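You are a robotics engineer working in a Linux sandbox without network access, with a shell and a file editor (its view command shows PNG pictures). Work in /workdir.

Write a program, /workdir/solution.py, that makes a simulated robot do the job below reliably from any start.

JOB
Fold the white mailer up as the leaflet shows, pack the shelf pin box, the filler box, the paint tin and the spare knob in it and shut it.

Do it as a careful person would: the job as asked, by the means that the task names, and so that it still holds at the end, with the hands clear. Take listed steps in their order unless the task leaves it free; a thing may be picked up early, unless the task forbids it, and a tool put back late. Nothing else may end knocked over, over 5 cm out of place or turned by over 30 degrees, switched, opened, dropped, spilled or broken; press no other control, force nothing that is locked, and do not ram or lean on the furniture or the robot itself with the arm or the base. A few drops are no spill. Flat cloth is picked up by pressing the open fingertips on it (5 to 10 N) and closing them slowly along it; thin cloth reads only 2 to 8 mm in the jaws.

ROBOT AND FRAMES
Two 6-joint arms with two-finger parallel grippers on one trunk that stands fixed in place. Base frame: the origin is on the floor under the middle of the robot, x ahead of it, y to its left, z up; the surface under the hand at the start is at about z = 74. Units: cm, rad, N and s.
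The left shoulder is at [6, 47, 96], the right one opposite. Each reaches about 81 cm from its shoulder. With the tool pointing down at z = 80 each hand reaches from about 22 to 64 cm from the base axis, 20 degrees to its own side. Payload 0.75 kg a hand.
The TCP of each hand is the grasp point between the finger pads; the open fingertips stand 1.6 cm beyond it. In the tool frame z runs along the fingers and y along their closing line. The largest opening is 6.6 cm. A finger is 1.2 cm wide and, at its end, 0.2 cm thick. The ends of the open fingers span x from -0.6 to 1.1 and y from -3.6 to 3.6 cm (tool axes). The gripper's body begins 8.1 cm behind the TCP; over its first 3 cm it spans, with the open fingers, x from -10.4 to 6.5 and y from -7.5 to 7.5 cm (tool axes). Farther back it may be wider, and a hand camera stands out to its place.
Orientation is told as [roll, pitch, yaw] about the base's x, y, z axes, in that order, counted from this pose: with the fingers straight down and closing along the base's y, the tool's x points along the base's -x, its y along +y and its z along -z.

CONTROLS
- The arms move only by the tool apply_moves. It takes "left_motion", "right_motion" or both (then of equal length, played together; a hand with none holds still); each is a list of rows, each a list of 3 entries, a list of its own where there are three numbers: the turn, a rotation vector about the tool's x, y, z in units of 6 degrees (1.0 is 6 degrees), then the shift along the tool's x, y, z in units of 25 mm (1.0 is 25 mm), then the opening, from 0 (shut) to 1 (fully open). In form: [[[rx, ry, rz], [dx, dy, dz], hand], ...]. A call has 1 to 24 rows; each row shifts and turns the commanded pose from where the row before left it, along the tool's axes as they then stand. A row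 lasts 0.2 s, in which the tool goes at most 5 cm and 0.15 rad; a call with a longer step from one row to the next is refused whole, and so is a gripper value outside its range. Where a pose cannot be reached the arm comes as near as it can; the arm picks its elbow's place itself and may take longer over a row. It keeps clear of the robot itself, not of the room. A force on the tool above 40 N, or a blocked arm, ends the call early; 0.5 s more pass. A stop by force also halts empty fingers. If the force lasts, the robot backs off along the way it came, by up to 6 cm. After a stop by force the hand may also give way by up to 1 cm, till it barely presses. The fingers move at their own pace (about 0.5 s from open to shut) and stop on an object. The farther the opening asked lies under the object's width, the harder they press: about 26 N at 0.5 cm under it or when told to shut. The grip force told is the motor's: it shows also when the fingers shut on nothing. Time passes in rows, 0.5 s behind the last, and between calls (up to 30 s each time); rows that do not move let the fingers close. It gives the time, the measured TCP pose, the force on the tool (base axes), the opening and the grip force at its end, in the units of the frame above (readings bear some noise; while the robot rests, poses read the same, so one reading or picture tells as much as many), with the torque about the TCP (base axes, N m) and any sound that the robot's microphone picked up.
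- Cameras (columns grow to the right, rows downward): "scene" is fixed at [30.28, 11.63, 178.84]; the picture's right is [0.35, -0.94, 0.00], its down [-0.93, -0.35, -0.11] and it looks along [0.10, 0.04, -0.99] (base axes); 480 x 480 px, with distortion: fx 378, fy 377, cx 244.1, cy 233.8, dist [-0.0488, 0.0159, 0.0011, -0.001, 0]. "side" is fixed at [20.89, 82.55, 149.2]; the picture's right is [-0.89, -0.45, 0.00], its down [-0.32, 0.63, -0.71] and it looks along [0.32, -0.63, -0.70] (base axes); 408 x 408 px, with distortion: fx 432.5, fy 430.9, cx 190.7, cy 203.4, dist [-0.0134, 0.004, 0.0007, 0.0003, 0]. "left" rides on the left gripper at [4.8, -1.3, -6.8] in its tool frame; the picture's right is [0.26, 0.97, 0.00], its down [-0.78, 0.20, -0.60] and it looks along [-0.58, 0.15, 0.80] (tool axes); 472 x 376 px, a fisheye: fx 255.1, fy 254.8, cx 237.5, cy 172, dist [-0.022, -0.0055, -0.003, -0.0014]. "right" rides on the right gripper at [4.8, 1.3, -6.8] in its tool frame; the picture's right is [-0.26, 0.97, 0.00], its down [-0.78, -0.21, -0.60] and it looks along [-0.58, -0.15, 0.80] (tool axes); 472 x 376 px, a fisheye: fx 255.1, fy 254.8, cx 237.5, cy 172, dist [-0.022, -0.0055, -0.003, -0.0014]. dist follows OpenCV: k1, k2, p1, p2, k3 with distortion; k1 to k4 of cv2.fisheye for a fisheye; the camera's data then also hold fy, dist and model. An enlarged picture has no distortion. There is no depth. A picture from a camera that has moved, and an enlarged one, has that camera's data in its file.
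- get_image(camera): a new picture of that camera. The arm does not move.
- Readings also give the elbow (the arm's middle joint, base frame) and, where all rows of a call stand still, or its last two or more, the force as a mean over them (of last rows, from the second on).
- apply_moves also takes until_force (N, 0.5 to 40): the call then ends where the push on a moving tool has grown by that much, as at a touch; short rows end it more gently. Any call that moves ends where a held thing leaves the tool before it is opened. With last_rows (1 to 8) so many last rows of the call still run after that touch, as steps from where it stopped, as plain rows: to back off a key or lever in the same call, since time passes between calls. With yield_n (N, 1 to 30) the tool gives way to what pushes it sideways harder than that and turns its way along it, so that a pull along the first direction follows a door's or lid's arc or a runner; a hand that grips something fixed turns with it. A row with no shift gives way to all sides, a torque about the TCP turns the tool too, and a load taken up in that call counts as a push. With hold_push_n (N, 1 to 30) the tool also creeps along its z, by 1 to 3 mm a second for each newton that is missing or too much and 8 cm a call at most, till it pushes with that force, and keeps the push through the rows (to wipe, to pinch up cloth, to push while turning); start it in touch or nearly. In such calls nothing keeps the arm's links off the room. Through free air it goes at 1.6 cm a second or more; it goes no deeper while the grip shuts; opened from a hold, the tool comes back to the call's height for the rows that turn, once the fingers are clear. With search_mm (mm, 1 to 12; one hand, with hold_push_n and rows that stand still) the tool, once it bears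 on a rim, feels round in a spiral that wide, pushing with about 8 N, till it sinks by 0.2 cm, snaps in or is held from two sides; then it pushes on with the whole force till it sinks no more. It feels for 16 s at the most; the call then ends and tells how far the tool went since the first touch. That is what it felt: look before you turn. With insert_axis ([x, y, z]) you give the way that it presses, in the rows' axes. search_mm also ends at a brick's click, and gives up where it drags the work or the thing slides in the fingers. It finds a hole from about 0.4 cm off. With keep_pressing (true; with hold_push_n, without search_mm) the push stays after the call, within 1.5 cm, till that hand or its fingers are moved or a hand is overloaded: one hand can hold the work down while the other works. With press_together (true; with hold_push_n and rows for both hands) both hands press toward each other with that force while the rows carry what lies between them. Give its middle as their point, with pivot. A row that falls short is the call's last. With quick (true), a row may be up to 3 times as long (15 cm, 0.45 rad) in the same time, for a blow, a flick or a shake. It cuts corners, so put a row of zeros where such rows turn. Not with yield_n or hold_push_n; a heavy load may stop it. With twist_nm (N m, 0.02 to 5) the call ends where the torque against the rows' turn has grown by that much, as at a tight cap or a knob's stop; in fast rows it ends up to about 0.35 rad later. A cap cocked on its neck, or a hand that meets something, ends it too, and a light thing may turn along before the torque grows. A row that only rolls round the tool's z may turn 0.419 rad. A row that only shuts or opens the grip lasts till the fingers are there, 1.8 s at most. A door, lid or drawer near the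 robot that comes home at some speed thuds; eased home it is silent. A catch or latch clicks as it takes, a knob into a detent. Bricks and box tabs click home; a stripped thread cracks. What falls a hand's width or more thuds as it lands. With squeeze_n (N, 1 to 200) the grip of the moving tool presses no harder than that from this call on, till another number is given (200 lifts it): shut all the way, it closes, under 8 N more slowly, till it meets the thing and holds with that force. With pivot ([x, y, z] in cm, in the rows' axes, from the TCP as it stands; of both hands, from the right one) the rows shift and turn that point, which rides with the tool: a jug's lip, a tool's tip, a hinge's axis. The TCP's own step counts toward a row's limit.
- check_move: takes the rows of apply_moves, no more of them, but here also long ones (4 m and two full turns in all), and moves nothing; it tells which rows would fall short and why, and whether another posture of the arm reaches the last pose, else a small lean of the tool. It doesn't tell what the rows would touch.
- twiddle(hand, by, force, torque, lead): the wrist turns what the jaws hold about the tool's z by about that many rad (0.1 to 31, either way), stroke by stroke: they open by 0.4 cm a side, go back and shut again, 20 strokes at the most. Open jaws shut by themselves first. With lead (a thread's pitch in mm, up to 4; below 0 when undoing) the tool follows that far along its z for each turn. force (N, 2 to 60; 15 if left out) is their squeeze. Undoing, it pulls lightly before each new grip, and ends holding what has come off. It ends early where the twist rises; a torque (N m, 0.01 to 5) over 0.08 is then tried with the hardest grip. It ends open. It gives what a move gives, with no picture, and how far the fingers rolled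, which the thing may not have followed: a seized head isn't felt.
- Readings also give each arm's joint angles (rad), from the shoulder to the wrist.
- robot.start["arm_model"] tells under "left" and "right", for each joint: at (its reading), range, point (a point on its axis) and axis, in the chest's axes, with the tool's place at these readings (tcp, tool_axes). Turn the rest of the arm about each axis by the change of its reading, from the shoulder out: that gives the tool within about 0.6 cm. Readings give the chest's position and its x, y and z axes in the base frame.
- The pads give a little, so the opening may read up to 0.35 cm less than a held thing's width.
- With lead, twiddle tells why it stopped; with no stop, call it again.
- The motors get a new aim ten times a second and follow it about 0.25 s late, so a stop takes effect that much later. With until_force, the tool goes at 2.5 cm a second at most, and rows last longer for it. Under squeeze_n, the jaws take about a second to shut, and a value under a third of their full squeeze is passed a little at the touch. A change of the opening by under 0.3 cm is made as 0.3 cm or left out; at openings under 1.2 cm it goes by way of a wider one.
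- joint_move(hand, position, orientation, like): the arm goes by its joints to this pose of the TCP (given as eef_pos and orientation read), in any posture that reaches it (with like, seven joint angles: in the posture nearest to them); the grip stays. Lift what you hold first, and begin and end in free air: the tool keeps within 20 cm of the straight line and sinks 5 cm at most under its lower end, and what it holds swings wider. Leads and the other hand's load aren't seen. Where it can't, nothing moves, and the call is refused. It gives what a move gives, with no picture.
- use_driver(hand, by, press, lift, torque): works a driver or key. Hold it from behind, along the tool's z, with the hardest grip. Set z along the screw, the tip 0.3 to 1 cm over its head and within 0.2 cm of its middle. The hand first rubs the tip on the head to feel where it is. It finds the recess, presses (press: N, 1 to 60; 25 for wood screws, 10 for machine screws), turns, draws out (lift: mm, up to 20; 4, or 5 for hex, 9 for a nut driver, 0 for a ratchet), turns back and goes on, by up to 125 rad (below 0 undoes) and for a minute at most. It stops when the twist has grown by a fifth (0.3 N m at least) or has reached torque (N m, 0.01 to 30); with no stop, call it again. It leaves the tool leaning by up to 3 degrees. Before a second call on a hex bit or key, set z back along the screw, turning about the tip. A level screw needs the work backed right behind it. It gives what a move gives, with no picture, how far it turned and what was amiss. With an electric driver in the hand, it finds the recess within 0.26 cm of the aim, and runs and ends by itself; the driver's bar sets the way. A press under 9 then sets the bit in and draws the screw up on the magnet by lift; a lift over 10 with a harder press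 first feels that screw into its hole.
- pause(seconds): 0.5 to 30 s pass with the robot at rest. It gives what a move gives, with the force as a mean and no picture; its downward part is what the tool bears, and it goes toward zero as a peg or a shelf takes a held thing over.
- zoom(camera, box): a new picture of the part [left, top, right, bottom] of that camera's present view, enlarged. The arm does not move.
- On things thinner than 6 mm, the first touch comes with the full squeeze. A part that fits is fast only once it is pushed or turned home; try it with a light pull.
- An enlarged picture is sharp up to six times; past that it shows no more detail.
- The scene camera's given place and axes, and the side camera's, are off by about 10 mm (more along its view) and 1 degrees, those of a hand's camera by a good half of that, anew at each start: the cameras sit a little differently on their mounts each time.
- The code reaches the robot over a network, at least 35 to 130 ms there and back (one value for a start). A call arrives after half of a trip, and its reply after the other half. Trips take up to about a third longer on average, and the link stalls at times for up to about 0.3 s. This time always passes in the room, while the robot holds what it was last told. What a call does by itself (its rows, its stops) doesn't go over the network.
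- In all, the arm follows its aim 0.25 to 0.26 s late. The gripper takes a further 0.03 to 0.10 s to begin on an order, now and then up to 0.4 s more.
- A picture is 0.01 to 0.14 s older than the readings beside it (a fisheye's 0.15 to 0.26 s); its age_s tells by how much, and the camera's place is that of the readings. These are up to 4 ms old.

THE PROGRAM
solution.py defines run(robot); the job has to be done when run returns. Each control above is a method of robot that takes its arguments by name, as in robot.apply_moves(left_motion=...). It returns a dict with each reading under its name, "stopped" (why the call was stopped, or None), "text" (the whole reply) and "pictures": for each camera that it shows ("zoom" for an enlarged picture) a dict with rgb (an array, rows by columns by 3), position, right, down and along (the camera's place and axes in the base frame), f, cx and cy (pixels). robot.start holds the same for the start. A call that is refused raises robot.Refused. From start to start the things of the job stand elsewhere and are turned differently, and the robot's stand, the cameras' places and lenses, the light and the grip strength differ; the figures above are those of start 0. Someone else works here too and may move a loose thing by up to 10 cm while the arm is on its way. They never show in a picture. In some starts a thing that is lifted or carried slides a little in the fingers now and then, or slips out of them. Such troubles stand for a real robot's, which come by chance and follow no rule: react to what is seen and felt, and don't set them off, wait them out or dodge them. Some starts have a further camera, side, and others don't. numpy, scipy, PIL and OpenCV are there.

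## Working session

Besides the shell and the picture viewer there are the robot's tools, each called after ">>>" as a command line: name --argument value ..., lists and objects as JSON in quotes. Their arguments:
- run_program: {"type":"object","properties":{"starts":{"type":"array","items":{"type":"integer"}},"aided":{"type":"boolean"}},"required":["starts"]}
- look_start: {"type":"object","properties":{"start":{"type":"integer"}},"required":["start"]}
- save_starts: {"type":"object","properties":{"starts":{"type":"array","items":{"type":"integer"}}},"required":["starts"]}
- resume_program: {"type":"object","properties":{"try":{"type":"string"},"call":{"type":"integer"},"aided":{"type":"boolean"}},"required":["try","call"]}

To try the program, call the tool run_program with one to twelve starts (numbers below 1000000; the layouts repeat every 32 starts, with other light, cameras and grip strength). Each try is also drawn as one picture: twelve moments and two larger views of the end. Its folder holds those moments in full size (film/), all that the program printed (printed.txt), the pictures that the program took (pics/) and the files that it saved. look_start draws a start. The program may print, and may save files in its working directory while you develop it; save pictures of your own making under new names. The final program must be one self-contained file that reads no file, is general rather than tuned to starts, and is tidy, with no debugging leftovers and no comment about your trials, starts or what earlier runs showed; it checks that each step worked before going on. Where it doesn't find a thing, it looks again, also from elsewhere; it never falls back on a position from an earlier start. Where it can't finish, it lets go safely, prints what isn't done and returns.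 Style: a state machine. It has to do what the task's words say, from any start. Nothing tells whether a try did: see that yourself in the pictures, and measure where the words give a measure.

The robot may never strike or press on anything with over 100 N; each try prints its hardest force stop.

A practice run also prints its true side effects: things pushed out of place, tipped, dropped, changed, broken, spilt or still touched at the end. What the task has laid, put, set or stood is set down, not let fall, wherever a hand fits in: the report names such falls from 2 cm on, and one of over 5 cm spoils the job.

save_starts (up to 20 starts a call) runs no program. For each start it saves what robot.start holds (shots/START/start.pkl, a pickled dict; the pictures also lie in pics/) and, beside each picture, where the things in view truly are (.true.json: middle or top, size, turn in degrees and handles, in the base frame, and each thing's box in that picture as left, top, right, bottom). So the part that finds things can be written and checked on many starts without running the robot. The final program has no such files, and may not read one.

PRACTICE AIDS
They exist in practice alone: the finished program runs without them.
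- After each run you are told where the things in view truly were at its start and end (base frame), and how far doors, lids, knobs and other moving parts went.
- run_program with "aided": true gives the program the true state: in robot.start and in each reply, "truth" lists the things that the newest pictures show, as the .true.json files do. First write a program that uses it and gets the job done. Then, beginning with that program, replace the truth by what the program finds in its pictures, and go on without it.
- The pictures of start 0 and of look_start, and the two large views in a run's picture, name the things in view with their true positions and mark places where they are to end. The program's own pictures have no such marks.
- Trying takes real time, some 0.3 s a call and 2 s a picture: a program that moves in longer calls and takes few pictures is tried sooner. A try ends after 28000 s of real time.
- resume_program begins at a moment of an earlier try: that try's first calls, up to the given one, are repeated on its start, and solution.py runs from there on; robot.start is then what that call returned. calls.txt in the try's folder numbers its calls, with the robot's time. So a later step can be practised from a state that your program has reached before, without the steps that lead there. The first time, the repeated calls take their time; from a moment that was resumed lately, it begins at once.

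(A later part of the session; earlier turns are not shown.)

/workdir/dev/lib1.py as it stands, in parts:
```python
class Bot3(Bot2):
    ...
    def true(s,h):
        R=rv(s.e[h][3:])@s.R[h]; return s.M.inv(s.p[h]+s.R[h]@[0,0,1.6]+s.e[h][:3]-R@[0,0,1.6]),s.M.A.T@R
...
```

```bash
cd /workdir; cat dev/vis0.py; cat dev/lib1.py; cat dev/e1.py
```

```text
# ---- blank model
HALF=0.15
def _panels():
    P={}
    def add(name,parent,at,out,cuts,poly=None):
        out=np.array([*out,0.]); poly=np.array(poly if poly is not None else [p for c in cuts for p in c],float)
        P[name]=dict(parent=parent,at=np.array([*at,HALF]),out=out,axis=np.cross(out,[0,0,1.]),cuts=[np.array(c,float) for c in cuts],poly=cv2.convexHull(poly.astype(np.float32))[:,0].astype(float))
    def flip(c,sx,sy): return [(sx*x,sy*y) for x,y in (c if sx*sy>0 else c[::-1])]
    slot=[(7.97,1.72),(7.97,3.98),(8.43,3.98),(8.43,1.72),(7.97,1.72)]
    add('base',None,(0,0),(1,0),[flip(slot,a,b) for a in(1,-1) for b in(1,-1)],[(8.83,5.4),(-8.83,5.4),(-8.83,-5.4),(8.83,-5.4)])
    notch=[(-1.08*np.cos(t),-11.2+1.08*np.sin(t)) for t in np.linspace(0,np.pi,7)]
    add('front','base',(0,-5.4),(0,-1),[[(-8.5,-11.2)]+notch+[(8.5,-11.2)]],[(8.5,-5.4),(-8.5,-5.4),(-8.5,-11.2),(8.5,-11.2)])
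    add('back','base',(0,5.4),(0,1),[],[(8.5,5.4),(-8.5,5.4),(-8.5,11.2),(8.5,11.2)])
    add('lid','back',(0,11.2),(0,1),[],[(7.75,11.2),(-7.75,11.2),(-7.75,21.7),(7.75,21.7)])
    t=[(7.31,21.85),(7.27,25.03),(6.96,25.97),(6.12,26.76),(5.04,27.05)]
    add('tuck','lid',(0,21.7),(0,1),[t+flip(t,-1,1)])
    ear=[(8.6,5.77),(13.16,5.77),(13.53,6.14),(13.54,9.44),(11.05,10.86),(8.6,11.04)]
    wing=[(7.82,11.57),(8.70,11.77),(9.75,12.38),(10.75,13.31),(11.77,14.61),(12.66,16.0),(12.68,19.42),(7.82,21.13)]
    inner=[(15.31,-5.12),(20.99,-4.83),(20.99,-3.69),(21.28,-3.6),(21.28,-2.07),(20.99,-1.98),(20.99,1.98),(21.28,2.07),(21.28,3.6),(20.99,3.69),(20.99,4.83),(15.31,5.12)]
    for s,n in((1,'R'),(-1,'L')):
        add('earF'+n,'front',(s*8.49,-8),(s,0),[flip(ear,s,-1)])
        add('earB'+n,'back',(s*8.49,8),(s,0),[flip(ear,s,1)])
        add('wing'+n,'lid',(s*7.75,16),(s,0),[flip(wing,s,1)])
        add('outer'+n,'base',(s*8.83,0),(s,0),[flip([(8.83,-5.55),(14.7,-5.55)],s,1),flip([(14.7,5.55),(8.83,5.55)],s,1)])
        add('top'+n,'outer'+n,(s*14.64,0),(s,0),[],flip([(14.64,-5.15),(15.31,-5.15),(15.31,5.15),(14.64,5.15)],s,1))
        add('inner'+n,'top'+n,(s*15.31,0),(s,0),[flip(inner,s,1)])
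    return P
PAN=_panels(); NAMES=list(PAN)
def place(ang):
    """each panel's turn and shift from the flat blank into the mailer's frame; angles in degrees"""
    T={'base':(np.eye(3),np.zeros(3))}
    for n in NAMES[1:]:
        p=PAN[n]; A,t=T[p['parent']]; H=rv(p['axis']*ang.get(n,0.)*D); T[n]=(A@H,t+A@(p['at']-H@p['at']))
    return T
def _samples(step=.35):
    X,N,I=[],[],[]
    for i,n in enumerate(NAMES):
        for c in PAN[n]['cuts']:
            for a,b in zip(c[:-1],c[1:]):
                L=np.linalg.norm(b-a); d=(b-a)/L
                if L<.4: continue
                k=max(1,int(L/step))
                for f in (np.arange(k)+.5)/k: X.append([*(a+f*(b-a)),HALF]); N.append([d[1],-d[0],0]); I.append(i)
    return np.array(X),np.array(N),np.array(I)
SX,SN,SI=_samples()
def stack(T): return np.array([T[n][0] for n in NAMES]),np.array([T[n][1] for n in NAMES])
def hits(T,eye,X):
    """where along the rays from the eye (0) through X (1) each panel is met; inf where it is not"""
    out=np.full((len(NAMES),len(X)),np.inf)
    for j,n in enumerate(NAMES):
        A,t=T[n]; e=A.T@(eye-t); d=(X-eye)@A; poly=PAN[n]['poly']; ed=np.roll(poly,-1,0)-poly
        for z in (0,2*HALF):
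            s=(z-e[2])/(d[:,2]+1e-12); q=e[:2]+s[:,None]*d[:,:2]
            ins=((ed[:,0]*(q[:,None,1]-poly[:,1])-ed[:,1]*(q[:,None,0]-poly[:,0]))>=0).all(1)&(s>0)
            out[j]=np.where(ins,np.minimum(out[j],s),out[j])
    return out
def lens(P,X):
    """pixels of points given in the camera's axes"""
    x,y,z=X[...,0],X[...,1],X[...,2]; m=P.get('model'); k=P.get('dist')
    if m=='fisheye':
        r=np.hypot(x,y)+1e-9; t=np.minimum(np.arctan2(r,z),1.45); t2=t*t; sc=t*(1+t2*(k[0]+t2*(k[1]+t2*(k[2]+t2*k[3]))))/r; u,v=x*sc,y*sc
    else:
        z=np.maximum(z,1e-3); u,v=x/z,y/z
        if m=='radial':
            r2=np.minimum(u*u+v*v,2); g=1+r2*(k[0]+r2*(k[1]+r2*k[4])); u,v=u*g+2*k[2]*u*v+k[3]*(r2+2*u*u),v*g+k[2]*(r2+2*v*v)+2*k[3]*u*v
    return np.stack([P['cx']+P['f']*u,P['cy']+P.get('fy',P['f'])*v],-1)
def camaxes(P):
    u,_,vt=np.linalg.svd(np.c_[P['right'],P['down'],P['along']]); return u@vt
def grab(im,uv):
    sh=uv.shape[:-1]; q=uv.reshape(-1,2).astype(np.float32); n=len(q); q=np.vstack([q,np.zeros((-n%256+256*(n==0),2),np.float32)]).reshape(-1,256,2)
    o=cv2.remap(im,q,None,cv2.INTER_LINEAR,borderMode=cv2.BORDER_REPLICATE); return o.reshape(-1,*im.shape[2:])[:n].reshape(*sh,*im.shape[2:])
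def steps(im,ok,uv,nrm,reach,floor=12.):
    """the best fall in brightness along each normal: its offset in pixels and its strength"""
    s=np.arange(-reach-1.5,reach+1.6,.5); q=uv[:,None]+s[None,:,None]*nrm[:,None]; v=grab(im,q)
    fall=v[:,:-4]-v[:,4:]; g=fall/(v[:,:-4]+floor); s=s[2:-2]
    g=g*(grab(ok,q[:,2:-2])>.99); peak=(fall[:,1:-1]>=fall[:,:-2])&(fall[:,1:-1]>fall[:,2:])
    sc=np.where(peak,np.minimum(g[:,1:-1],.35)*np.exp(-.5*(s[1:-1]/reach)**2),0); i=sc.argmax(1)+1; r=np.arange(len(uv))
    a,b,c=fall[r,i-1],fall[r,i],fall[r,i+1]
    return s[i]+.25*np.clip((a-c)/(a-2*b+c-1e-6),-1,1),np.where(sc.max(1)>0,g[r,i],0)
def solve(resid,x,sig,x0,w,scale,its=3):
    """robust least squares with a prior; gives the values and their covariance"""
    for _ in range(its):
        r=resid(x); J=np.stack([(resid(x+e)-r)/1e-3 for e in np.diag(sig*1e-3)],1)
        k=w/(1+(r/scale)**2)**2/scale**2; H=(J.T*k)@J+np.eye(len(x))
        x=x-sig*np.linalg.solve(H,(J.T*k)@r+(x-x0)/sig)
    return x,np.linalg.inv(H)*np.outer(sig,sig)
def clear_of_robot(rgb,fisheye):
    dark=(rgb.max(2)<.3*np.percentile(rgb.max(2),90)).astype(np.uint8); el=lambda n:cv2.getStructuringElement(cv2.MORPH_ELLIPSE,(n,n))
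    ok=1-cv2.dilate(cv2.morphologyEx(dark,cv2.MORPH_OPEN,el(11)),el(9)); ok[:3]=ok[-3:]=0; ok[:,:3]=ok[:,-3:]=0
    return ok.astype(np.float32)
def loadpic(f):
    import json
    P=json.load(open(f+'.json')); P={k:np.array(v) if isinstance(v,list) else v for k,v in P.items()}; P['rgb']=cv2.imread(f+'.png')[...,::-1].copy(); return P
MOUNT={}
for h,s in(('left',1),('right',-1)):
    MOUNT[h]=(np.array([4.8,-1.3*s,-6.8]),camaxes(dict(right=[.26*s,.97,0],down=[-.78,.205*s,-.6],along=[-.58,.15*s,.8])))
TIPX=.3
def finger_lines(half):
    X,T,N=[],[],[]
    for s in(1,-1):
        for a,b,n in (((-.34,s*half,1.6),(.34,s*half,1.6),(0,-s,0)),((-.557,s*(half+.019),1.4),(-2.593,s*(half+.576),-4.4),(-1,-s,0)),((.571,s*(half+.382),1.2),(1.243,s*(half+1.714),-2.),(1,0,.3))):
            X+=list(np.linspace(a,b,12)+[TIPX,0,0]); T+=[unit(np.subtract(b,a))]*12; N+=[n]*12
    return np.array(X),np.array(T),np.array(N,float)
def across(uv,along,outward):
    t=along-uv; n=np.c_[t[:,1],-t[:,0]]; n/=np.linalg.norm(n,axis=1)[:,None]+1e-12
    return n*np.where(((outward-uv)*n).sum(1)<0,-1,1)[:,None]
def find_mount(P,h,opening):
    """the camera's place and axes in the tool frame, from the open fingers' outline"""
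    p0,A0=MOUNT[h]; X,T,N=finger_lines(opening/2); im=P['rgb'].max(2).astype(np.float32)
    see=lambda x,X:lens(P,(X-p0-x[:3])@(A0@rv(x[3:])))
    x=np.zeros(6); n=-across(see(x,X),see(x,X+.01*T),see(x,X+.01*N))
    gr=np.stack(np.meshgrid(*[np.arange(-1.8,1.81,.2)]*3),-1).reshape(-1,3); uv=lens(P,(X[None]-p0-gr[:,None])@A0); li=np.log(cv2.GaussianBlur(im,(0,0),1.5)+15)
    x[:3]=gr[np.minimum(grab(li,uv-4*n)-grab(li,uv+4*n),.8).sum(1).argmax()]
    for reach in(8,5,3,3):
        uv=see(x,X); n=-across(uv,see(x,X+.01*T),see(x,X+.01*N)); o,g=steps(im,np.ones_like(im),uv,n,reach); q=uv+o[:,None]*n
        res=lambda x:((see(x,X)-q)*n).sum(1)
        x,_=solve(res,x,np.r_[[.6]*3,[.6*D]*3],0,(g>.2)*1.,max(.6,reach/2-1))
    return p0+x[:3],A0@rv(x[3:]),float(np.mean((abs(res(x))<1)&(g>.2)))
def rims(ang,eye):
    """the points on the cut edges, on the face that the eye sees, and whether they are in sight"""
    T=place(ang); A,t=stack(T); A,t=A[SI],t[SI]; mid=np.einsum('nij,nj->ni',A,SX)+t; up=A[:,:,2]
    ray=eye-mid; ray/=np.linalg.norm(ray,axis=1)[:,None]; c=(ray*up).sum(1); X0=SX+np.outer(np.sign(c)*HALF,[0,0,1])
    H=hits(T,eye,mid+up*(np.sign(c)*HALF)[:,None]); H[SI,np.arange(len(SI))]=np.inf
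    return X0,(H.min(0)>.995)&(abs(c)>.12)
def fit_blank(P,eye,C,pivot,ang,sig,free={},coarse=True,dbg=None):
    """eye, C: the camera's place and axes in the mailer's frame as believed. Gives the turn (about pivot) and shift that correct them, and the free hinges' angles."""
    im=P['rgb'][...,2].astype(np.float32); im=cv2.GaussianBlur(im,(0,0),.6); ok=clear_of_robot(P['rgb'],True); keys=list(free)
    def cam(x): Q=rv(x[3:6]); return pivot+x[:3]+Q@(eye-pivot),Q@C
    def angs(x): return {**ang,**dict(zip(keys,x[6:]))}
    def see(x,X,I):
        A,t=stack(place(angs(x))); e,Cx=cam(x); return lens(P,(np.einsum('nij,nj->ni',A[I],X)+t[I]-e)@Cx)
    def sight(x):
        X,vis=rims(angs(x),cam(x)[0]); uv=see(x,X,SI); vis&=grab(ok,uv)>.99; X,N,I,uv=X[vis],SN[vis],SI[vis],uv[vis]
        al=see(x,X+.01*np.cross([0,0,1],N),I); return X,I,uv,across(uv,al,see(x,X+.01*N,I)),np.clip(np.linalg.norm(al-uv,axis=1)*35/4,0,1)
    x0=np.r_[np.zeros(6),[ang.get(k,0.) for k in keys]]; sig=np.r_[sig,[free[k] for k in keys]]; x=x0.copy(); starts=[x0]
    if coarse:
        X,I,uv,n,w=sight(x); li=np.log(cv2.GaussianBlur(im,(0,0),2.5)+15); Jm=np.stack([(see(x+e,X,I)-uv)/.1 for e in np.diag(sig*.1)],-1)
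        rng=np.random.default_rng(0); Z=rng.normal(size=(2500,len(x)))*1.2
        for k in range(3):
            U=uv+np.einsum('nij,kj->kni',Jm,Z); sc=((np.clip(grab(li,U-4*n)-grab(li,U+4*n),0,.6)*grab(ok,U))@w)-.5*(Z**2).sum(1)*.3
            top=Z[np.argsort(-sc)[:25]]; Z=np.vstack([top,np.repeat(top,40,0)+rng.normal(size=(1000,len(x)))*.4/(k+1)])
        starts=[x0+top[i]*sig for i in(0,8,20)]+[x0]
    best=None
    for x in starts:
        for reach in(12,8,5,3,2):
            X,I,uv,n,w=sight(x)
            if len(X)<10: break
            o,g=steps(im,ok,uv,n,reach); q=uv+o[:,None]*n; wt=w*np.clip((g-.06)/.12,0,1)
            res=lambda x:((see(x,X,I)-q)*n).sum(1)
            x,cov=solve(res,x,sig,x0,wt*.25,max(.7,reach/2.5),2)
        else:
            good=wt*np.exp(-res(x)**2); sc=good.sum()-.3*w.sum()-.5*(((x-x0)/sig)**2).sum()
            if best is None or sc>best['score']: best=dict(score=sc,share=good.sum()/w.sum(),n=good.sum(),shift=x[:3],turn=x[3:6],ang=angs(x),sd=np.sqrt(np.diag(cov)),cam=cam(x),uv=see(x,X,I),good=good)
    return best
def draw(P,f,sc=2):
    im=cv2.resize(P['rgb'][...,::-1],None,fx=sc,fy=sc,interpolation=cv2.INTER_CUBIC)
    for u,g in zip(f['uv'],f['good']): cv2.circle(im,tuple(int(v) for v in u*sc+(sc-1)/2+.5),1,(0,200,0) if g>.2 else (0,0,255),-1)
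    return im
class Bot3(Bot2):
    def setup(s):
        s.init(); s.M=mframe(s); s.ang={n:0. for n in NAMES}; s.e={h:np.zeros(6) for h in s.p}; s.seen={h:False for h in s.p}
        s.mount={h:find_mount(s.r.start['pictures'][h],h,s.r.start[h+'_opening']) for h in s.p}
    def true(s,h):
        R=rv(s.e[h][3:])@s.R[h]; return s.M.inv(s.p[h]+s.R[h]@[0,0,1.6]+s.e[h][:3]-R@[0,0,1.6]),s.M.A.T@R
    def tips(s,h):
        p,R=s.true(h); o=s.last[h+'_opening']/2; return p+R@[TIPX,-o,1.6],p+R@[TIPX,o,1.6]
    def want(s,h,tip,R,y=0.):
        R=s.M.A@R; Rr=rv(-s.e[h][3:])@R; return s.M.p(tip)-R@[TIPX,y,0]-s.e[h][:3]-Rr@[0,0,1.6],Rr
    def look(s,h,free={},tag='',show=True,say=True):
        P=s.pic(h); p,R=s.true(h); mp,mA,_=s.mount[h]
        f=fit_blank(P,p+R@mp,R@mA,p+R@[0,0,1.6],s.ang,np.r_[[.6]*3,[(1.5 if s.seen[h] else 3)*D]*3],free)
        if f and f['share']>.5:
            s.e[h]=np.r_[s.e[h][:3]+s.M.A@f['shift'],logr(rv(s.M.A@f['turn'])@rv(s.e[h][3:]))]; s.ang=f['ang']; s.seen[h]=True
        if show: keep(dict(rgb=draw(P,f,1)[...,::-1]) if f else P,tag)
        if say: print('  look',tag,'%.2f'%f['share'] if f else None,*s.tips(h),{k:round(s.ang.get(k,0)) for k in free},'F',s.F[h],'g',s.last[h+'_grasp_force'],end=' '); angles(s)
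    def at(s,h,tip,R,g=None,y=0.,**kw): return s.to(h,*s.want(h,tip,R,y),g,**kw)
TN={'front':'front wall','back':'back wall','lid':'lid','tuck':'tuck flap'}
for s_,w_ in(('L','left'),('R','right')):
    TN.update({'earF'+s_:w_+' front ear','earB'+s_:w_+' back ear','wing'+s_:w_+' lid wing','outer'+s_:w_+' outer wall','top'+s_:w_+' wall top','inner'+s_:w_+' inner wall'})
def cheat(b,pose=True):
    if pose: b.M=mframe(b)
    for k,v in TN.items():
        t=b.truth.get('white mailer '+v)
        if t: b.ang[k]=t['now']
def onpanel(b,name,pt,ang=None):
    A,t=place({**b.ang,**(ang or {})})[name]; return A@np.array(pt,float)+t,A
def hinge(b,name):
    A,t=place(b.ang)[PAN[name]['parent']]; return A@PAN[name]['at']+t,A@PAN[name]['axis']
def flipto(b,h,R):
    c=[R,R@Rz(np.pi)]; q=[ik(h,*b.want(h,[0,0,3],r)) for r in c]; return c[int(np.argmin([9 if x is None else abs(x[5]) for x in q]))]
def lift1(b,h,name,along,W,t1=40,sq=11,pu=12,flip=None,tilt=2.8,hold=0):
    cheat(b); P=PAN[name]; out=P['out']; ax=P['axis']; w0=b.ang[name]*D; back=min(6.55-W*(np.cos(w0)-.096*np.sin(w0))-.15-np.sin(w0),2.2)
    A=P['at']+ax*along-out*back; A[2]=.3
    R=rv(-ax*tilt*D)@frame([0,0,-1],-out); R=flipto(b,h,R) if flip is None else R@Rz(np.pi*flip); sd=-np.sign(R[:,1]@out); iA=int(sd>0)
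    b.glide(h,*b.want(h,A+[0,0,6],R,3.3*sd),1); b.learn(h); b.look(h,show=False,say=False); aim=A.copy()
    for k in range(4):
        b.at(h,aim+[0,0,1.2],R,1,3.3*sd)
        if k==0: b.learn(h); b.look(h,show=False,say=False); e=b.e[h].copy()
        e1=b.e[h]; b.e[h]=e; b.at(h,aim+[0,0,1.2],R,1,3.3*sd)
        b.push[h]=np.array([0,0,-pu]); b.at(h,aim,R,1,3.3*sd,v=.3); b.e[h]=e1; b.look(h,show=False,say=False); T=b.tips(h); d=T[iA]-A; b.push[h]=np.zeros(3)
        print('   land out %.2f along %.2f zA %.2f zB %.2f F %.0f'%(d@out,d@ax,T[iA][2],T[1-iA][2],b.F[h][2]))
        if abs(d@out)<.12 and abs(d@ax)<.25 and T[1-iA][2]<.13 or w0>.06 and abs(d@out)<.3 and abs(d@ax)<.3 or k==3: break
        aim-=d*[.8,.8,0]; b.e[h]=e
    b.push[h]=np.array([0,0,-pu]); b.frozen=True
    b.move(kw=dict(squeeze_n=sq),**{h:[(None,None,.4)]*5}); b.look(h,show=False,say=False); o=b.last[h+'_opening']/2; T=b.tips(h)
    print('   shut A %.2f zB %.2f op %.2f'%((T[iA]-P['at'])@out,T[1-iA][2],2*o))
    p,R=b.dp[h].copy(),b.dR[h].copy(); C=p+R@[TIPX,o*sd,1.6]; wa=b.M.A@ax
    b.move(w=.1,**{h:[(C+rv(wa*t*D)@(p-C)+[0,0,.15*np.sin(t*D)],rv(wa*t*D)@R,None) for t in np.r_[2,np.linspace(6,t1,int(t1/5))]]})
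    if hold: b.take(b.r.pause(seconds=hold))
    b.look(h,show=False,say=False); T=b.tips(h); angles(b,'lifted A %.2f op %.2f F %.0f'%((T[iA]-P['at'])@out,b.last[h+'_opening'],b.F[h][2]))
    b.push[h]=np.zeros(3); b.frozen=False; p,R=b.dp[h].copy(),b.dR[h].copy()
    b.move(kw=dict(squeeze_n=200),**{h:[(p+[0,0,.3],R,1),(None,None,1),(p+[0,0,3]-R[:,2]*2,R,1)]}); b.pic(h); cheat(b); angles(b,'rest')
    return b.M.A.T@R
def lift(b,h,name,along,W,goal=22,**k):
    for i in range(8):
        R=lift1(b,h,name,along,W,t1=22 if b.ang[name]<2.5 else 38,**k)
        if b.ang[name]>goal: return R
    raise SystemExit("NO LIFT")
def astride(b,h,name,along,t,s=3.3,flip=0,lean=0):
    c,ax=hinge(b,name); A=place(b.ang)[PAN[name]['parent']][0]; u=rv(ax*t*D)@A@PAN[name]['out']; n=np.cross(ax,u)
    R=frame(rv(n*lean*D)@-u,n)@Rz(np.pi*flip); return c+ax*along+u*s,R
def turn(b,h,name,d,w=.1,up=0.):
    c,ax=hinge(b,name); p,R=b.dp[h].copy(),b.dR[h].copy(); C=b.M.p(c)-b.e[h][:3]; wa=rv(-b.e[h][3:])@b.M.A@ax; n=int(abs(d)/5)+1
    tp,tR=b.true(h); C=b.p[h]+b.R[h]@tR.T@(c-tp)
    b.move(w=w,**{h:[(C+rv(wa*t*D)@(p-C)+[0,0,up],rv(wa*t*D)@R,None) for t in np.arange(1,n+1)*d/n]}); cheat(b); angles(b,'turned F %s'%b.F[h])
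def pinch(b,h,tip,R,g=.45,back=3.5,sq=10,free={},show=True):
    b.glide(h,*b.want(h,tip-R[:,2]*back+[0,0,1.5],R),g); b.learn(h); b.look(h,free,show=False,say=False)
    b.move(**{h:[(*b.want(h,tip-R[:,2]*back,R),g),(*b.want(h,tip,R),g)]},v=1.5); b.look(h,free,'over',show=show)
    b.move(kw=dict(squeeze_n=sq),**{h:[(None,None,0)]*6}); cheat(b); angles(b,'pinched %.2f'%b.last[h+'_opening'])
def letgo(b,h,g=.6,back=0):
    b.move(kw=dict(squeeze_n=200),**{h:[(None,None,g)]*3+[(b.dp[h]-b.dR[h][:,2]*back,None,g)]*(back>0)}); cheat(b); angles(b,'opened')
def _resume(s,robot):
    r=robot.start
    if 'left_eef_pos' not in r: r=robot.pause(seconds=.5)
    s.r=robot; s.n=0; s.truth={}; s.take(r); s.cp={h:s.p[h].copy() for h in s.p}; s.cR={h:s.R[h].copy() for h in s.p}; s.g={h:min(1,r[h+'_opening']/6.59) for h in s.p}
    s.dp=dict(s.cp); s.dR=dict(s.cR); s.dirn={h:np.zeros(6) for h in s.p}; s.bias={h:np.zeros(6) for h in s.p}; s.push={h:np.zeros(3) for h in s.p}
    s.init(); s.move(kw=dict(squeeze_n=200),**{h:[(None,None,1)]*3 for h in s.p}); s.pic('scene')
    s.mount={h:find_mount(s.pic(h),h,s.last[h+'_opening']) for h in s.p}; s.ang={n:0. for n in NAMES}; cheat(s)
    s.e={h:np.zeros(6) for h in s.p}; s.seen={h:False for h in s.p}
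Bot3.resume=_resume
def H(R=np.eye(3),t=(0,0,0)): M=np.eye(4); M[:3,:3]=R; M[:3,3]=t; return M
def about(c,v): R=rv(v); return H(R,np.array(c)-R@c)
def PH_(name,**ang): return H(*place(ang)[name])
def carry(b,h,Ts,v=2.5,w=.1,g=None):
    """rigid motions, in the mailer's frame, of the tool as it stands"""
    tp,tR=b.true(h); C=H(b.R[h],b.p[h])@np.linalg.inv(H(tR,tp)); X=np.linalg.inv(C)@H(b.dR[h],b.dp[h])
    Y=[C@T@X for T in Ts]; b.move(v=v,w=w,**{h:[(y[:3,3],y[:3,:3],g) for y in Y]})
def shift(b,h,c,yaw):
    cheat(b); d=b.M.inv(np.array([*c,74.])); a=wrap(yaw*D-np.arctan2(b.M.A[1,0],b.M.A[0,0]))
    n=int(max(np.linalg.norm(d)/2,abs(a)/.08))+1; carry(b,h,[H(Rz(a*k/n),d*k/n+[0,0,.15*(k<n)]) for k in range(1,n+1)]); b.pic(h); cheat(b); angles(b,'shifted')
def allang(b,tag=''):
    b.pic('scene'); cheat(b); t=b.truth['white mailer']; print(tag,t['centre'],t['yaw'],t['tilt'],{k:round(v) for k,v in b.ang.items() if abs(v)>1.5},'t',b.last.get('time',''))
def snap(b,tag='',cam='side',half=70):
    P=b.pic(cam); keep(b.pic(cam,box=boxat(P,b.M.p(0,0,6),half)),tag)
def run(robot):
    b=Bot3.__new__(Bot3); b.resume(robot); h='left'
    t=b.ang['front']+3; tip,R=astride(b,h,'front',2.2,t,s=2.5); R=flipto(b,h,R)
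    pinch(b,h,tip,R,g=.5,free={'front':5},back=4,show=False,sq=26); shift(b,h,(42,33),-60); shift(b,h,(41,33),-80); b.learn(h); b.look(h,{'front':5})
    b.push[h]=np.array([0,0,-3.])
    T=lambda tau:about([0,5.4,.15],[-tau*D,0,0])@about([0,-5.4,.15],[-min(tau*2,30)*D,0,0]); ts=np.arange(3,55,3)
    carry(b,h,[T(t) for t in ts]); b.take(robot.pause(seconds=5)); M=b.M; allang(b,'tipped'); b.M=M; snap(b,'tipped')
    carry(b,h,[T(t)@np.linalg.inv(T(ts[-1])) for t in np.r_[ts[::-1],0]]); b.push[h]=np.zeros(3); letgo(b,h,.7,4); allang(b,'down'); snap(b)
    sx=-1; lam=38*D; t=45
    A,o=place({'back':t})['back']; tip=A@[sx*10.8,8.6,.15]+o; z=-A@[sx*np.sin(lam),np.cos(lam),0]; R=frame(z,A[:,2])
    if R[0,0]*sx>0: R=R@Rz(np.pi)
    for u in(0,30,60,95): print(ik(h,*b.want(h,tip,rv([u*D,0,0])@R)))
    pinch(b,h,tip,R,g=.8,free={'back':5},back=4,sq=200); allang(b,'ear'); b.push[h]=np.array([0,0,-4.])
    for d in(25,25,25,22):
        turn(b,h,'back',d); allang(b); b.look(h,{'back':8,'earBL':8},say=False,show=False); snap(b)
    b.take(robot.pause(seconds=4)); turn(b,h,'back',-55); b.push[h]=np.zeros(3); letgo(b,h,.6,5); allang(b,'end'); snap(b)
```

>>> resume_program --try "029_start29" --call 210 --aided true

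```text
start 29: the program ran to its end; ended at 342 s after 59 calls; force stops 4, the hardest at 47 N; side effects: none; picture: runs/032_start29/film.png
truly, at the start (base frame, cm): white mailer middle [46.4, 25.6, 74.1], turned -66.0 degrees; shelf pin box middle [46.0, -19.1, 75.4], turned 152.0 degrees; white mailer inside top [46.8, 25.8, 74.3], turned -66.0 degrees; filler box middle [39.9, -14.3, 75.3], turned -125.0 degrees; paint tin middle [51.1, -10.9, 75.5], turned 148.0 degrees; spare knob middle [44.9, -6.6, 75.5], turned 148.0 degrees; white mailer front wall middle [38.9, 22.2, 74.1], turned to 0.0 degrees (shut 90.0, open 0.0); white mailer right front ear middle [43.4, 12.3, 74.1], turned to -0.0 degrees (shut 90.0, open 0.0); white mailer right outer wall middle [51.3, 14.9, 74.1], turned to -0.0 degrees (shut 90.0, open 0.0); white mailer left front ear middle [34.5, 32.1, 74.1], turned to -0.0 degrees (shut 90.0, open 0.0); white mailer right wall top middle [52.6, 11.9, 74.1], turned to 0.0 degrees (shut 90.0, open 0.0); white mailer left outer wall middle [41.6, 36.3, 74.1], turned to -0.0 degrees (shut 90.0, open 0.0); white mailer back wall middle [54.0, 29.0, 74.1], turned to -0.0 degrees (shut 90.0, open 0.0); white mailer right inner wall middle [53.9, 9.0, 74.1], turned to 0.0 degrees (shut 90.0, open 0.0); white mailer right back ear middle [58.3, 19.1, 74.1], turned to 0.0 degrees (shut 90.0, open 0.0); shallow blue tray middle [45.4, -13.0, 74.7], turned 148.0 degrees
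truly, at the end (base frame, cm): white mailer middle [44.1, 60.9, 74.2], turned 45.0 degrees; shelf pin box middle [46.0, -19.1, 75.4], turned 152.0 degrees; white mailer inside top [43.8, 61.2, 74.3], turned 45.0 degrees; filler box middle [39.9, -14.3, 75.3], turned -125.0 degrees; paint tin middle [51.1, -10.9, 75.5], turned 148.0 degrees; spare knob middle [44.9, -6.6, 75.5], turned 148.0 degrees; white mailer front wall middle [49.0, 56.1, 76.6], turned to 57.6 degrees (shut 90.0, open 0.0); white mailer left front ear middle [41.4, 48.3, 76.4], turned to -1.4 degrees (shut 90.0, open 0.0); white mailer left outer wall middle [35.8, 52.6, 74.2], turned to 0.1 degrees (shut 90.0, open 0.0); white mailer right front ear middle [56.6, 63.8, 76.5], turned to 0.5 degrees (shut 90.0, open 0.0); white mailer back wall middle [38.2, 66.8, 74.2], turned to -0.3 degrees (shut 90.0, open 0.0); white mailer left wall top middle [33.6, 50.3, 74.2], turned to 0.0 degrees (shut 90.0, open 0.0); white mailer left back ear middle [30.7, 59.0, 74.2], turned to 0.7 degrees (shut 90.0, open 0.0); white mailer right outer wall middle [52.4, 69.3, 74.2], turned to 0.0 degrees (shut 90.0, open 0.0); white mailer left inner wall middle [31.3, 48.0, 74.2], turned to 0.0 degrees (shut 90.0, open 0.0); white mailer right back ear middle [45.9, 74.4, 74.2], turned to 0.6 degrees (shut 90.0, open 0.0)
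truly, parts that move: white mailer front wall turns from 90 (shut) to 0 (open) degrees: 0 at the start, 0 to 123.6 on the way, 57.6 at the end; white mailer right front ear turns from 90 (shut) to 0 (open) degrees: -0 at the start, -0 to 0.6 on the way, 0.5 at the end; white mailer right outer wall turns from 90 (shut) to 0 (open) degrees: -0 at the start, -0 to 0.5 on the way, 0 at the end; white mailer left front ear turns from 90 (shut) to 0 (open) degrees: -0 at the start, -2.7 to 0.9 on the way, -1.4 at the end; white mailer right wall top turns from 90 (shut) to 0 (open) degrees: 0 at the start, 0 to 0 on the way, -0 at the end; white mailer left outer wall turns from 90 (shut) to 0 (open) degrees: -0 at the start, -0 to 0.2 on the way, 0.1 at the end; white mailer back wall turns from 90 (shut) to 0 (open) degrees: -0 at the start, -0.3 to 6.6 on the way, -0.3 at the end; white mailer right inner wall turns from 90 (shut) to 0 (open) degrees: 0 at the start, 0 to 0 on the way, 0 at the end
  look over 0.88 [-2.62 -7.74  1.76] [-2.61 -4.76  3.2 ] {'front': 62} F [-7.   5.1  4.1] g 0.1  | M [56.2, 26.6, 74.2] -60.0 tilt 0 F=62
pinched 0.20 | M [56.4, 26.8, 74.2] -60.0 tilt 1 F=63
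shifted | M [42.0, 33.4, 74.2] -59.0 tilt 0 F=63
shifted | M [41.2, 33.4, 74.2] -78.0 tilt 0 F=63
  look  0.89 [-2.52 -6.55  2.17] [-2.51 -6.37  2.26] {'front': 63} F [ 4.2 -4.7 -0.5] g 24.2  | M [41.2, 33.4, 74.2] -78.0 tilt 0 F=63
tipped [45.3, 33.1, 80.4] -80.0 22 {'front': 124, 'back': 7} t 302.9
opened | M [41.3, 33.1, 74.2] -78.0 tilt 0 F=61
down [41.3, 33.1, 74.2] -78.0 0 {'front': 61} t 310.4
[ 0.25  0.98  1.28 -0.61  1.66 -1.57]
[ 0.26  0.7   1.72 -0.71  1.15 -1.12]
[ 0.29  0.53  2.1  -1.21  0.75 -0.34]
[ 0.32  0.63  2.37 -2.13  0.97  0.97]
  look over 0.08 [-10.56   9.54   0.8 ] [-10.59   5.8    4.51] {'back': 0} F [10.6  3.3 -3.5] g 0.1  | M [45.2, 60.2, 74.2] 43.0 tilt 0 F=57 lfe=-2
pinched 0.00 | M [45.2, 60.2, 74.2] 43.0 tilt 0 F=58 lfe=-2
ear [45.2, 60.2, 74.2] 43.0 0 {'front': 58} t 323.8
STOP stopped in row 4 (left hand): the force on the tool passed its limit at 40 N (the readings are from after the stop); the commanded pose is now the measured one
turned F [4.4 1.6 1. ] | M [44.1, 60.9, 74.2] 45.0 tilt 0 F=58 lfe=-1
 [44.1, 60.9, 74.2] 45.0 0 {'front': 58} t 325.2
STOP stopped in row 4 (left hand): the force on the tool passed its limit at 47 N (the readings are from after the stop); the commanded pose is now the measured one
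turned F [9.5 1.7 0.5] | M [44.1, 60.9, 74.2] 45.0 tilt 0 F=58 lfe=-1
 [44.1, 60.9, 74.2] 45.0 0 {'front': 58} t 327.2
STOP stopped in row 4 (left hand): the force on the tool passed its limit at 46 N (the readings are from after the stop); the commanded pose is now the measured one
turned F [8.4 1.9 2. ] | M [44.1, 60.9, 74.2] 45.0 tilt 0 F=58 lfe=-1
 [44.1, 60.9, 74.2] 45.0 0 {'front': 58} t 329.2
STOP stopped in row 4 (left hand): the force on the tool passed its limit at 40 N (the readings are from after the stop); the commanded pose is now the measured one
turned F [11.2  1.7  1.3] | M [44.1, 60.9, 74.2] 45.0 tilt 0 F=58 lfe=-1
 [44.1, 60.9, 74.2] 45.0 0 {'front': 58} t 331.1
turned F [ 8.5  4.3 -4.1] | M [44.1, 60.9, 74.2] 45.0 tilt 0 F=58 lfe=-1
opened | M [44.1, 60.9, 74.2] 45.0 tilt 0 F=58 lfe=-1
end [44.1, 60.9, 74.2] 45.0 0 {'front': 58} t 341.1
```

View /workdir/runs/032_start29/m.png

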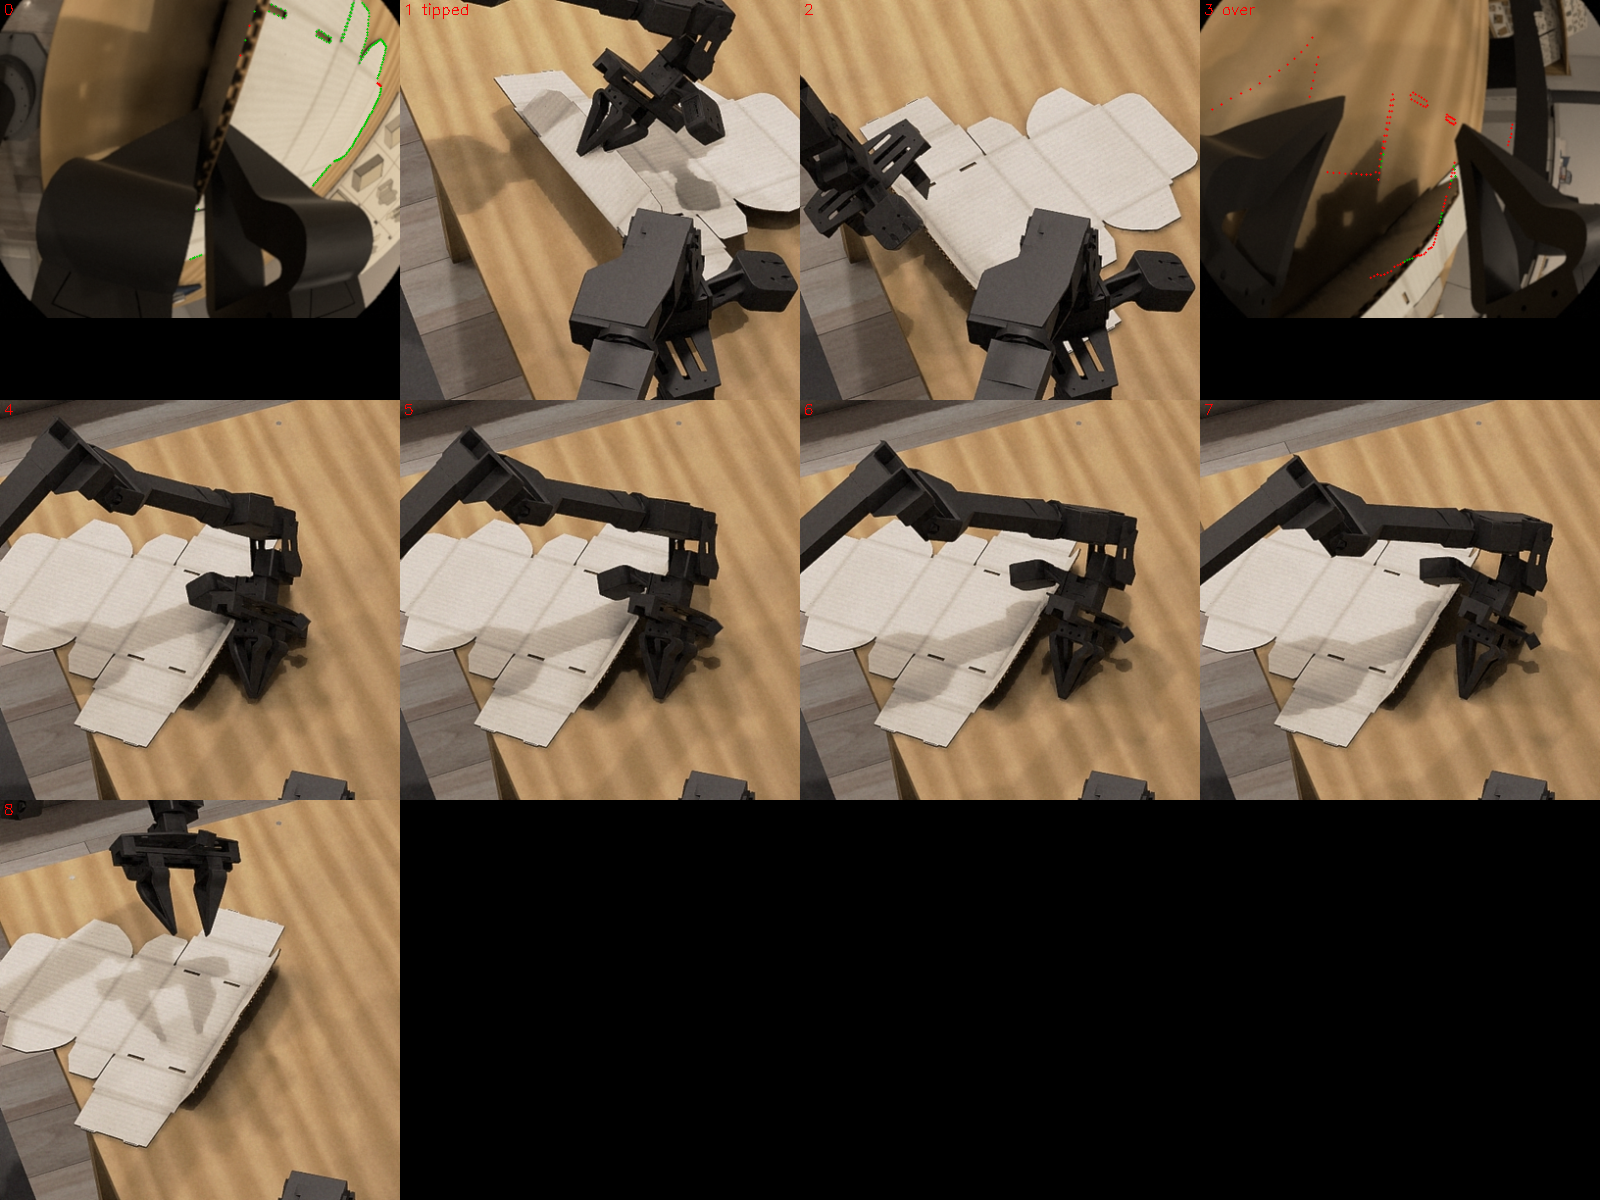

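```bash
cd /workdir
cat dev/top.py; ls tmp | head -50; python - <<'E'
import json,glob,numpy as np
for s in range(32):
    T={}
    for f in glob.glob(f'shots/{s}/pics/*.true.json'):
        j=json.load(open(f)); 
        for t in (j if isinstance(j,list) else j.get('things',j.get('truth',[]))): T[t['name']]=t
    m=T.get('white mailer'); tr=T.get('shallow blue tray')
    print(s,m and (m['centre'][:2],m['yaw']),tr and (tr['centre'][:2],tr['yaw'],tr['size']),[k for k in T if 'mailer' not in k and k not in('shallow blue tray','shelf pin box','filler box','paint tin','spare knob')], len(glob.glob(f'shots/{s}/pics/*side.png')))
E
```

```text
exec(open('/workdir/dev/lib0.py').read()); exec(open('/workdir/dev/vis0.py').read())
import json,sys
ims=[]
for n in range(32):
    s=pickle.load(open(f'shots/{n}/start.pkl','rb')); P=s['pictures']['scene']
    y,x=np.meshgrid(np.arange(75,-45,-.4),np.arange(90,10,-.4)); X=np.stack([x,y,74+0*x],-1)
    im=grab(P['rgb'],lens(P,(X-P['position'])@camaxes(P)))[...,::-1].copy()
    px=lambda x,y:(int((75-y)/.4),int((90-x)/.4))
    cv2.circle(im,px(6,47),int(58/.4),(0,255,0),1); cv2.circle(im,px(6,-47),int(73/.4),(0,0,255),1); cv2.circle(im,px(6,-47),int(58/.4),(0,0,255),1)
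    T={t['name']:t for c in('scene','side','left','right') for t in json.load(open(f'shots/{n}/pics/000_{c}.true.json'))['things']}
    M=Fr(T['white mailer']['centre'],T['white mailer']['yaw']*D)
    for k in NAMES: cv2.polylines(im,[np.array([px(*M.p(*p,0)[:2]) for p in PAN[k]['poly']])],True,(255,120,0),1)
    cv2.putText(im,str(n),(3,14),0,.5,(0,255,255),2); ims.append(im)
cv2.imwrite('tmp/a.png',np.vstack([np.hstack((ims+[ims[0]*0]*4)[i:i+6]) for i in range(0,36,6)]))
a.png
b.png
m.png
rect.png
survey.pkl
0 ([49.4, 24.3], 16.0) None [] 1
1 ([36.7, 27.5], -70.0) ([28.8, -6.4], 80.0, [17.0, 20.0, 1.4]) [] 1
2 ([37.4, 20.1], -53.0) ([40.7, -11.9], 141.0, [17.0, 20.0, 1.4]) [] 1
3 ([42.1, 33.7], 171.0) None [] 1
4 ([48.7, 24.7], -35.0) ([45.6, -17.1], -89.0, [17.0, 20.0, 1.4]) [] 1
5 ([36.3, 36.9], -117.0) ([39.5, -2.7], -152.0, [17.0, 20.0, 1.4]) [] 1
6 ([43.3, 39.6], -79.0) ([44.6, -5.7], -32.0, [17.0, 20.0, 1.4]) [] 1
7 ([41.6, 24.2], 36.0) ([38.6, -11.2], -111.0, [17.0, 20.0, 1.4]) [] 1
8 ([49.5, 31.0], -164.0) ([46.2, -7.6], 88.0, [17.0, 20.0, 1.4]) [] 1
9 ([46.1, 20.5], -67.0) ([49.5, -18.4], -18.0, [17.0, 20.0, 1.4]) [] 1
10 ([51.5, 25.9], -1.0) None [] 1
11 ([38.5, 36.0], -126.0) ([39.3, -12.6], 75.0, [17.0, 20.0, 1.4]) [] 1
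12 ([37.9, 25.6], -151.0) ([36.4, -17.8], 119.0, [17.0, 20.0, 1.4]) [] 1
13 ([43.0, 25.9], -58.0) ([35.9, -7.6], -79.0, [17.0, 20.0, 1.4]) [] 1
14 ([44.6, 30.2], -60.0) ([47.5, -4.6], 179.0, [17.0, 20.0, 1.4]) [] 1
15 ([32.9, 23.6], -66.0) ([33.3, -12.4], -80.0, [17.0, 20.0, 1.4]) [] 1
16 ([39.1, 18.8], -100.0) ([40.2, -13.2], -9.0, [17.0, 20.0, 1.4]) [] 1
17 ([39.3, 21.0], 21.0) ([35.9, -21.5], -111.0, [17.0, 20.0, 1.4]) [] 1
18 ([42.7, 36.2], -117.0) ([45.8, -2.0], 11.0, [17.0, 20.0, 1.4]) [] 1
19 ([30.8, 18.2], -98.0) ([28.9, -14.8], 2.0, [17.0, 20.0, 1.4]) [] 1
20 ([45.7, 27.2], -71.0) None [] 1
21 ([44.6, 22.9], -69.0) ([47.4, -20.5], 24.0, [17.0, 20.0, 1.4]) [] 1
22 ([41.3, 24.6], -92.0) ([36.4, -17.5], -151.0, [17.0, 20.0, 1.4]) [] 1
23 ([38.9, 35.2], -96.0) ([37.7, -7.2], -54.0, [17.0, 20.0, 1.4]) [] 1
24 ([41.7, 33.4], -77.0) ([43.4, -12.9], 36.0, [17.0, 20.0, 1.4]) [] 1
25 ([49.2, 24.1], -55.0) ([47.9, -11.7], 162.0, [17.0, 20.0, 1.4]) [] 1
26 ([42.3, 16.3], -143.0) ([37.2, -25.1], 150.0, [17.0, 20.0, 1.4]) [] 1
27 ([34.2, 44.4], -111.0) ([38.6, -3.4], -42.0, [17.0, 20.0, 1.4]) [] 1
28 ([38.7, 35.4], -70.0) ([40.3, -2.8], -54.0, [17.0, 20.0, 1.4]) [] 1
29 ([46.4, 25.6], -66.0) ([45.4, -13.0], 148.0, [17.0, 20.0, 1.4]) [] 1
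30 ([43.4, 19.2], -84.0) ([44.8, -13.7], 95.0, [17.0, 20.0, 1.4]) [] 1
31 ([44.1, 35.2], -133.0) None [] 1
```

```bash
cd /workdir; python dev/top.py
```

```text
(no output)
```

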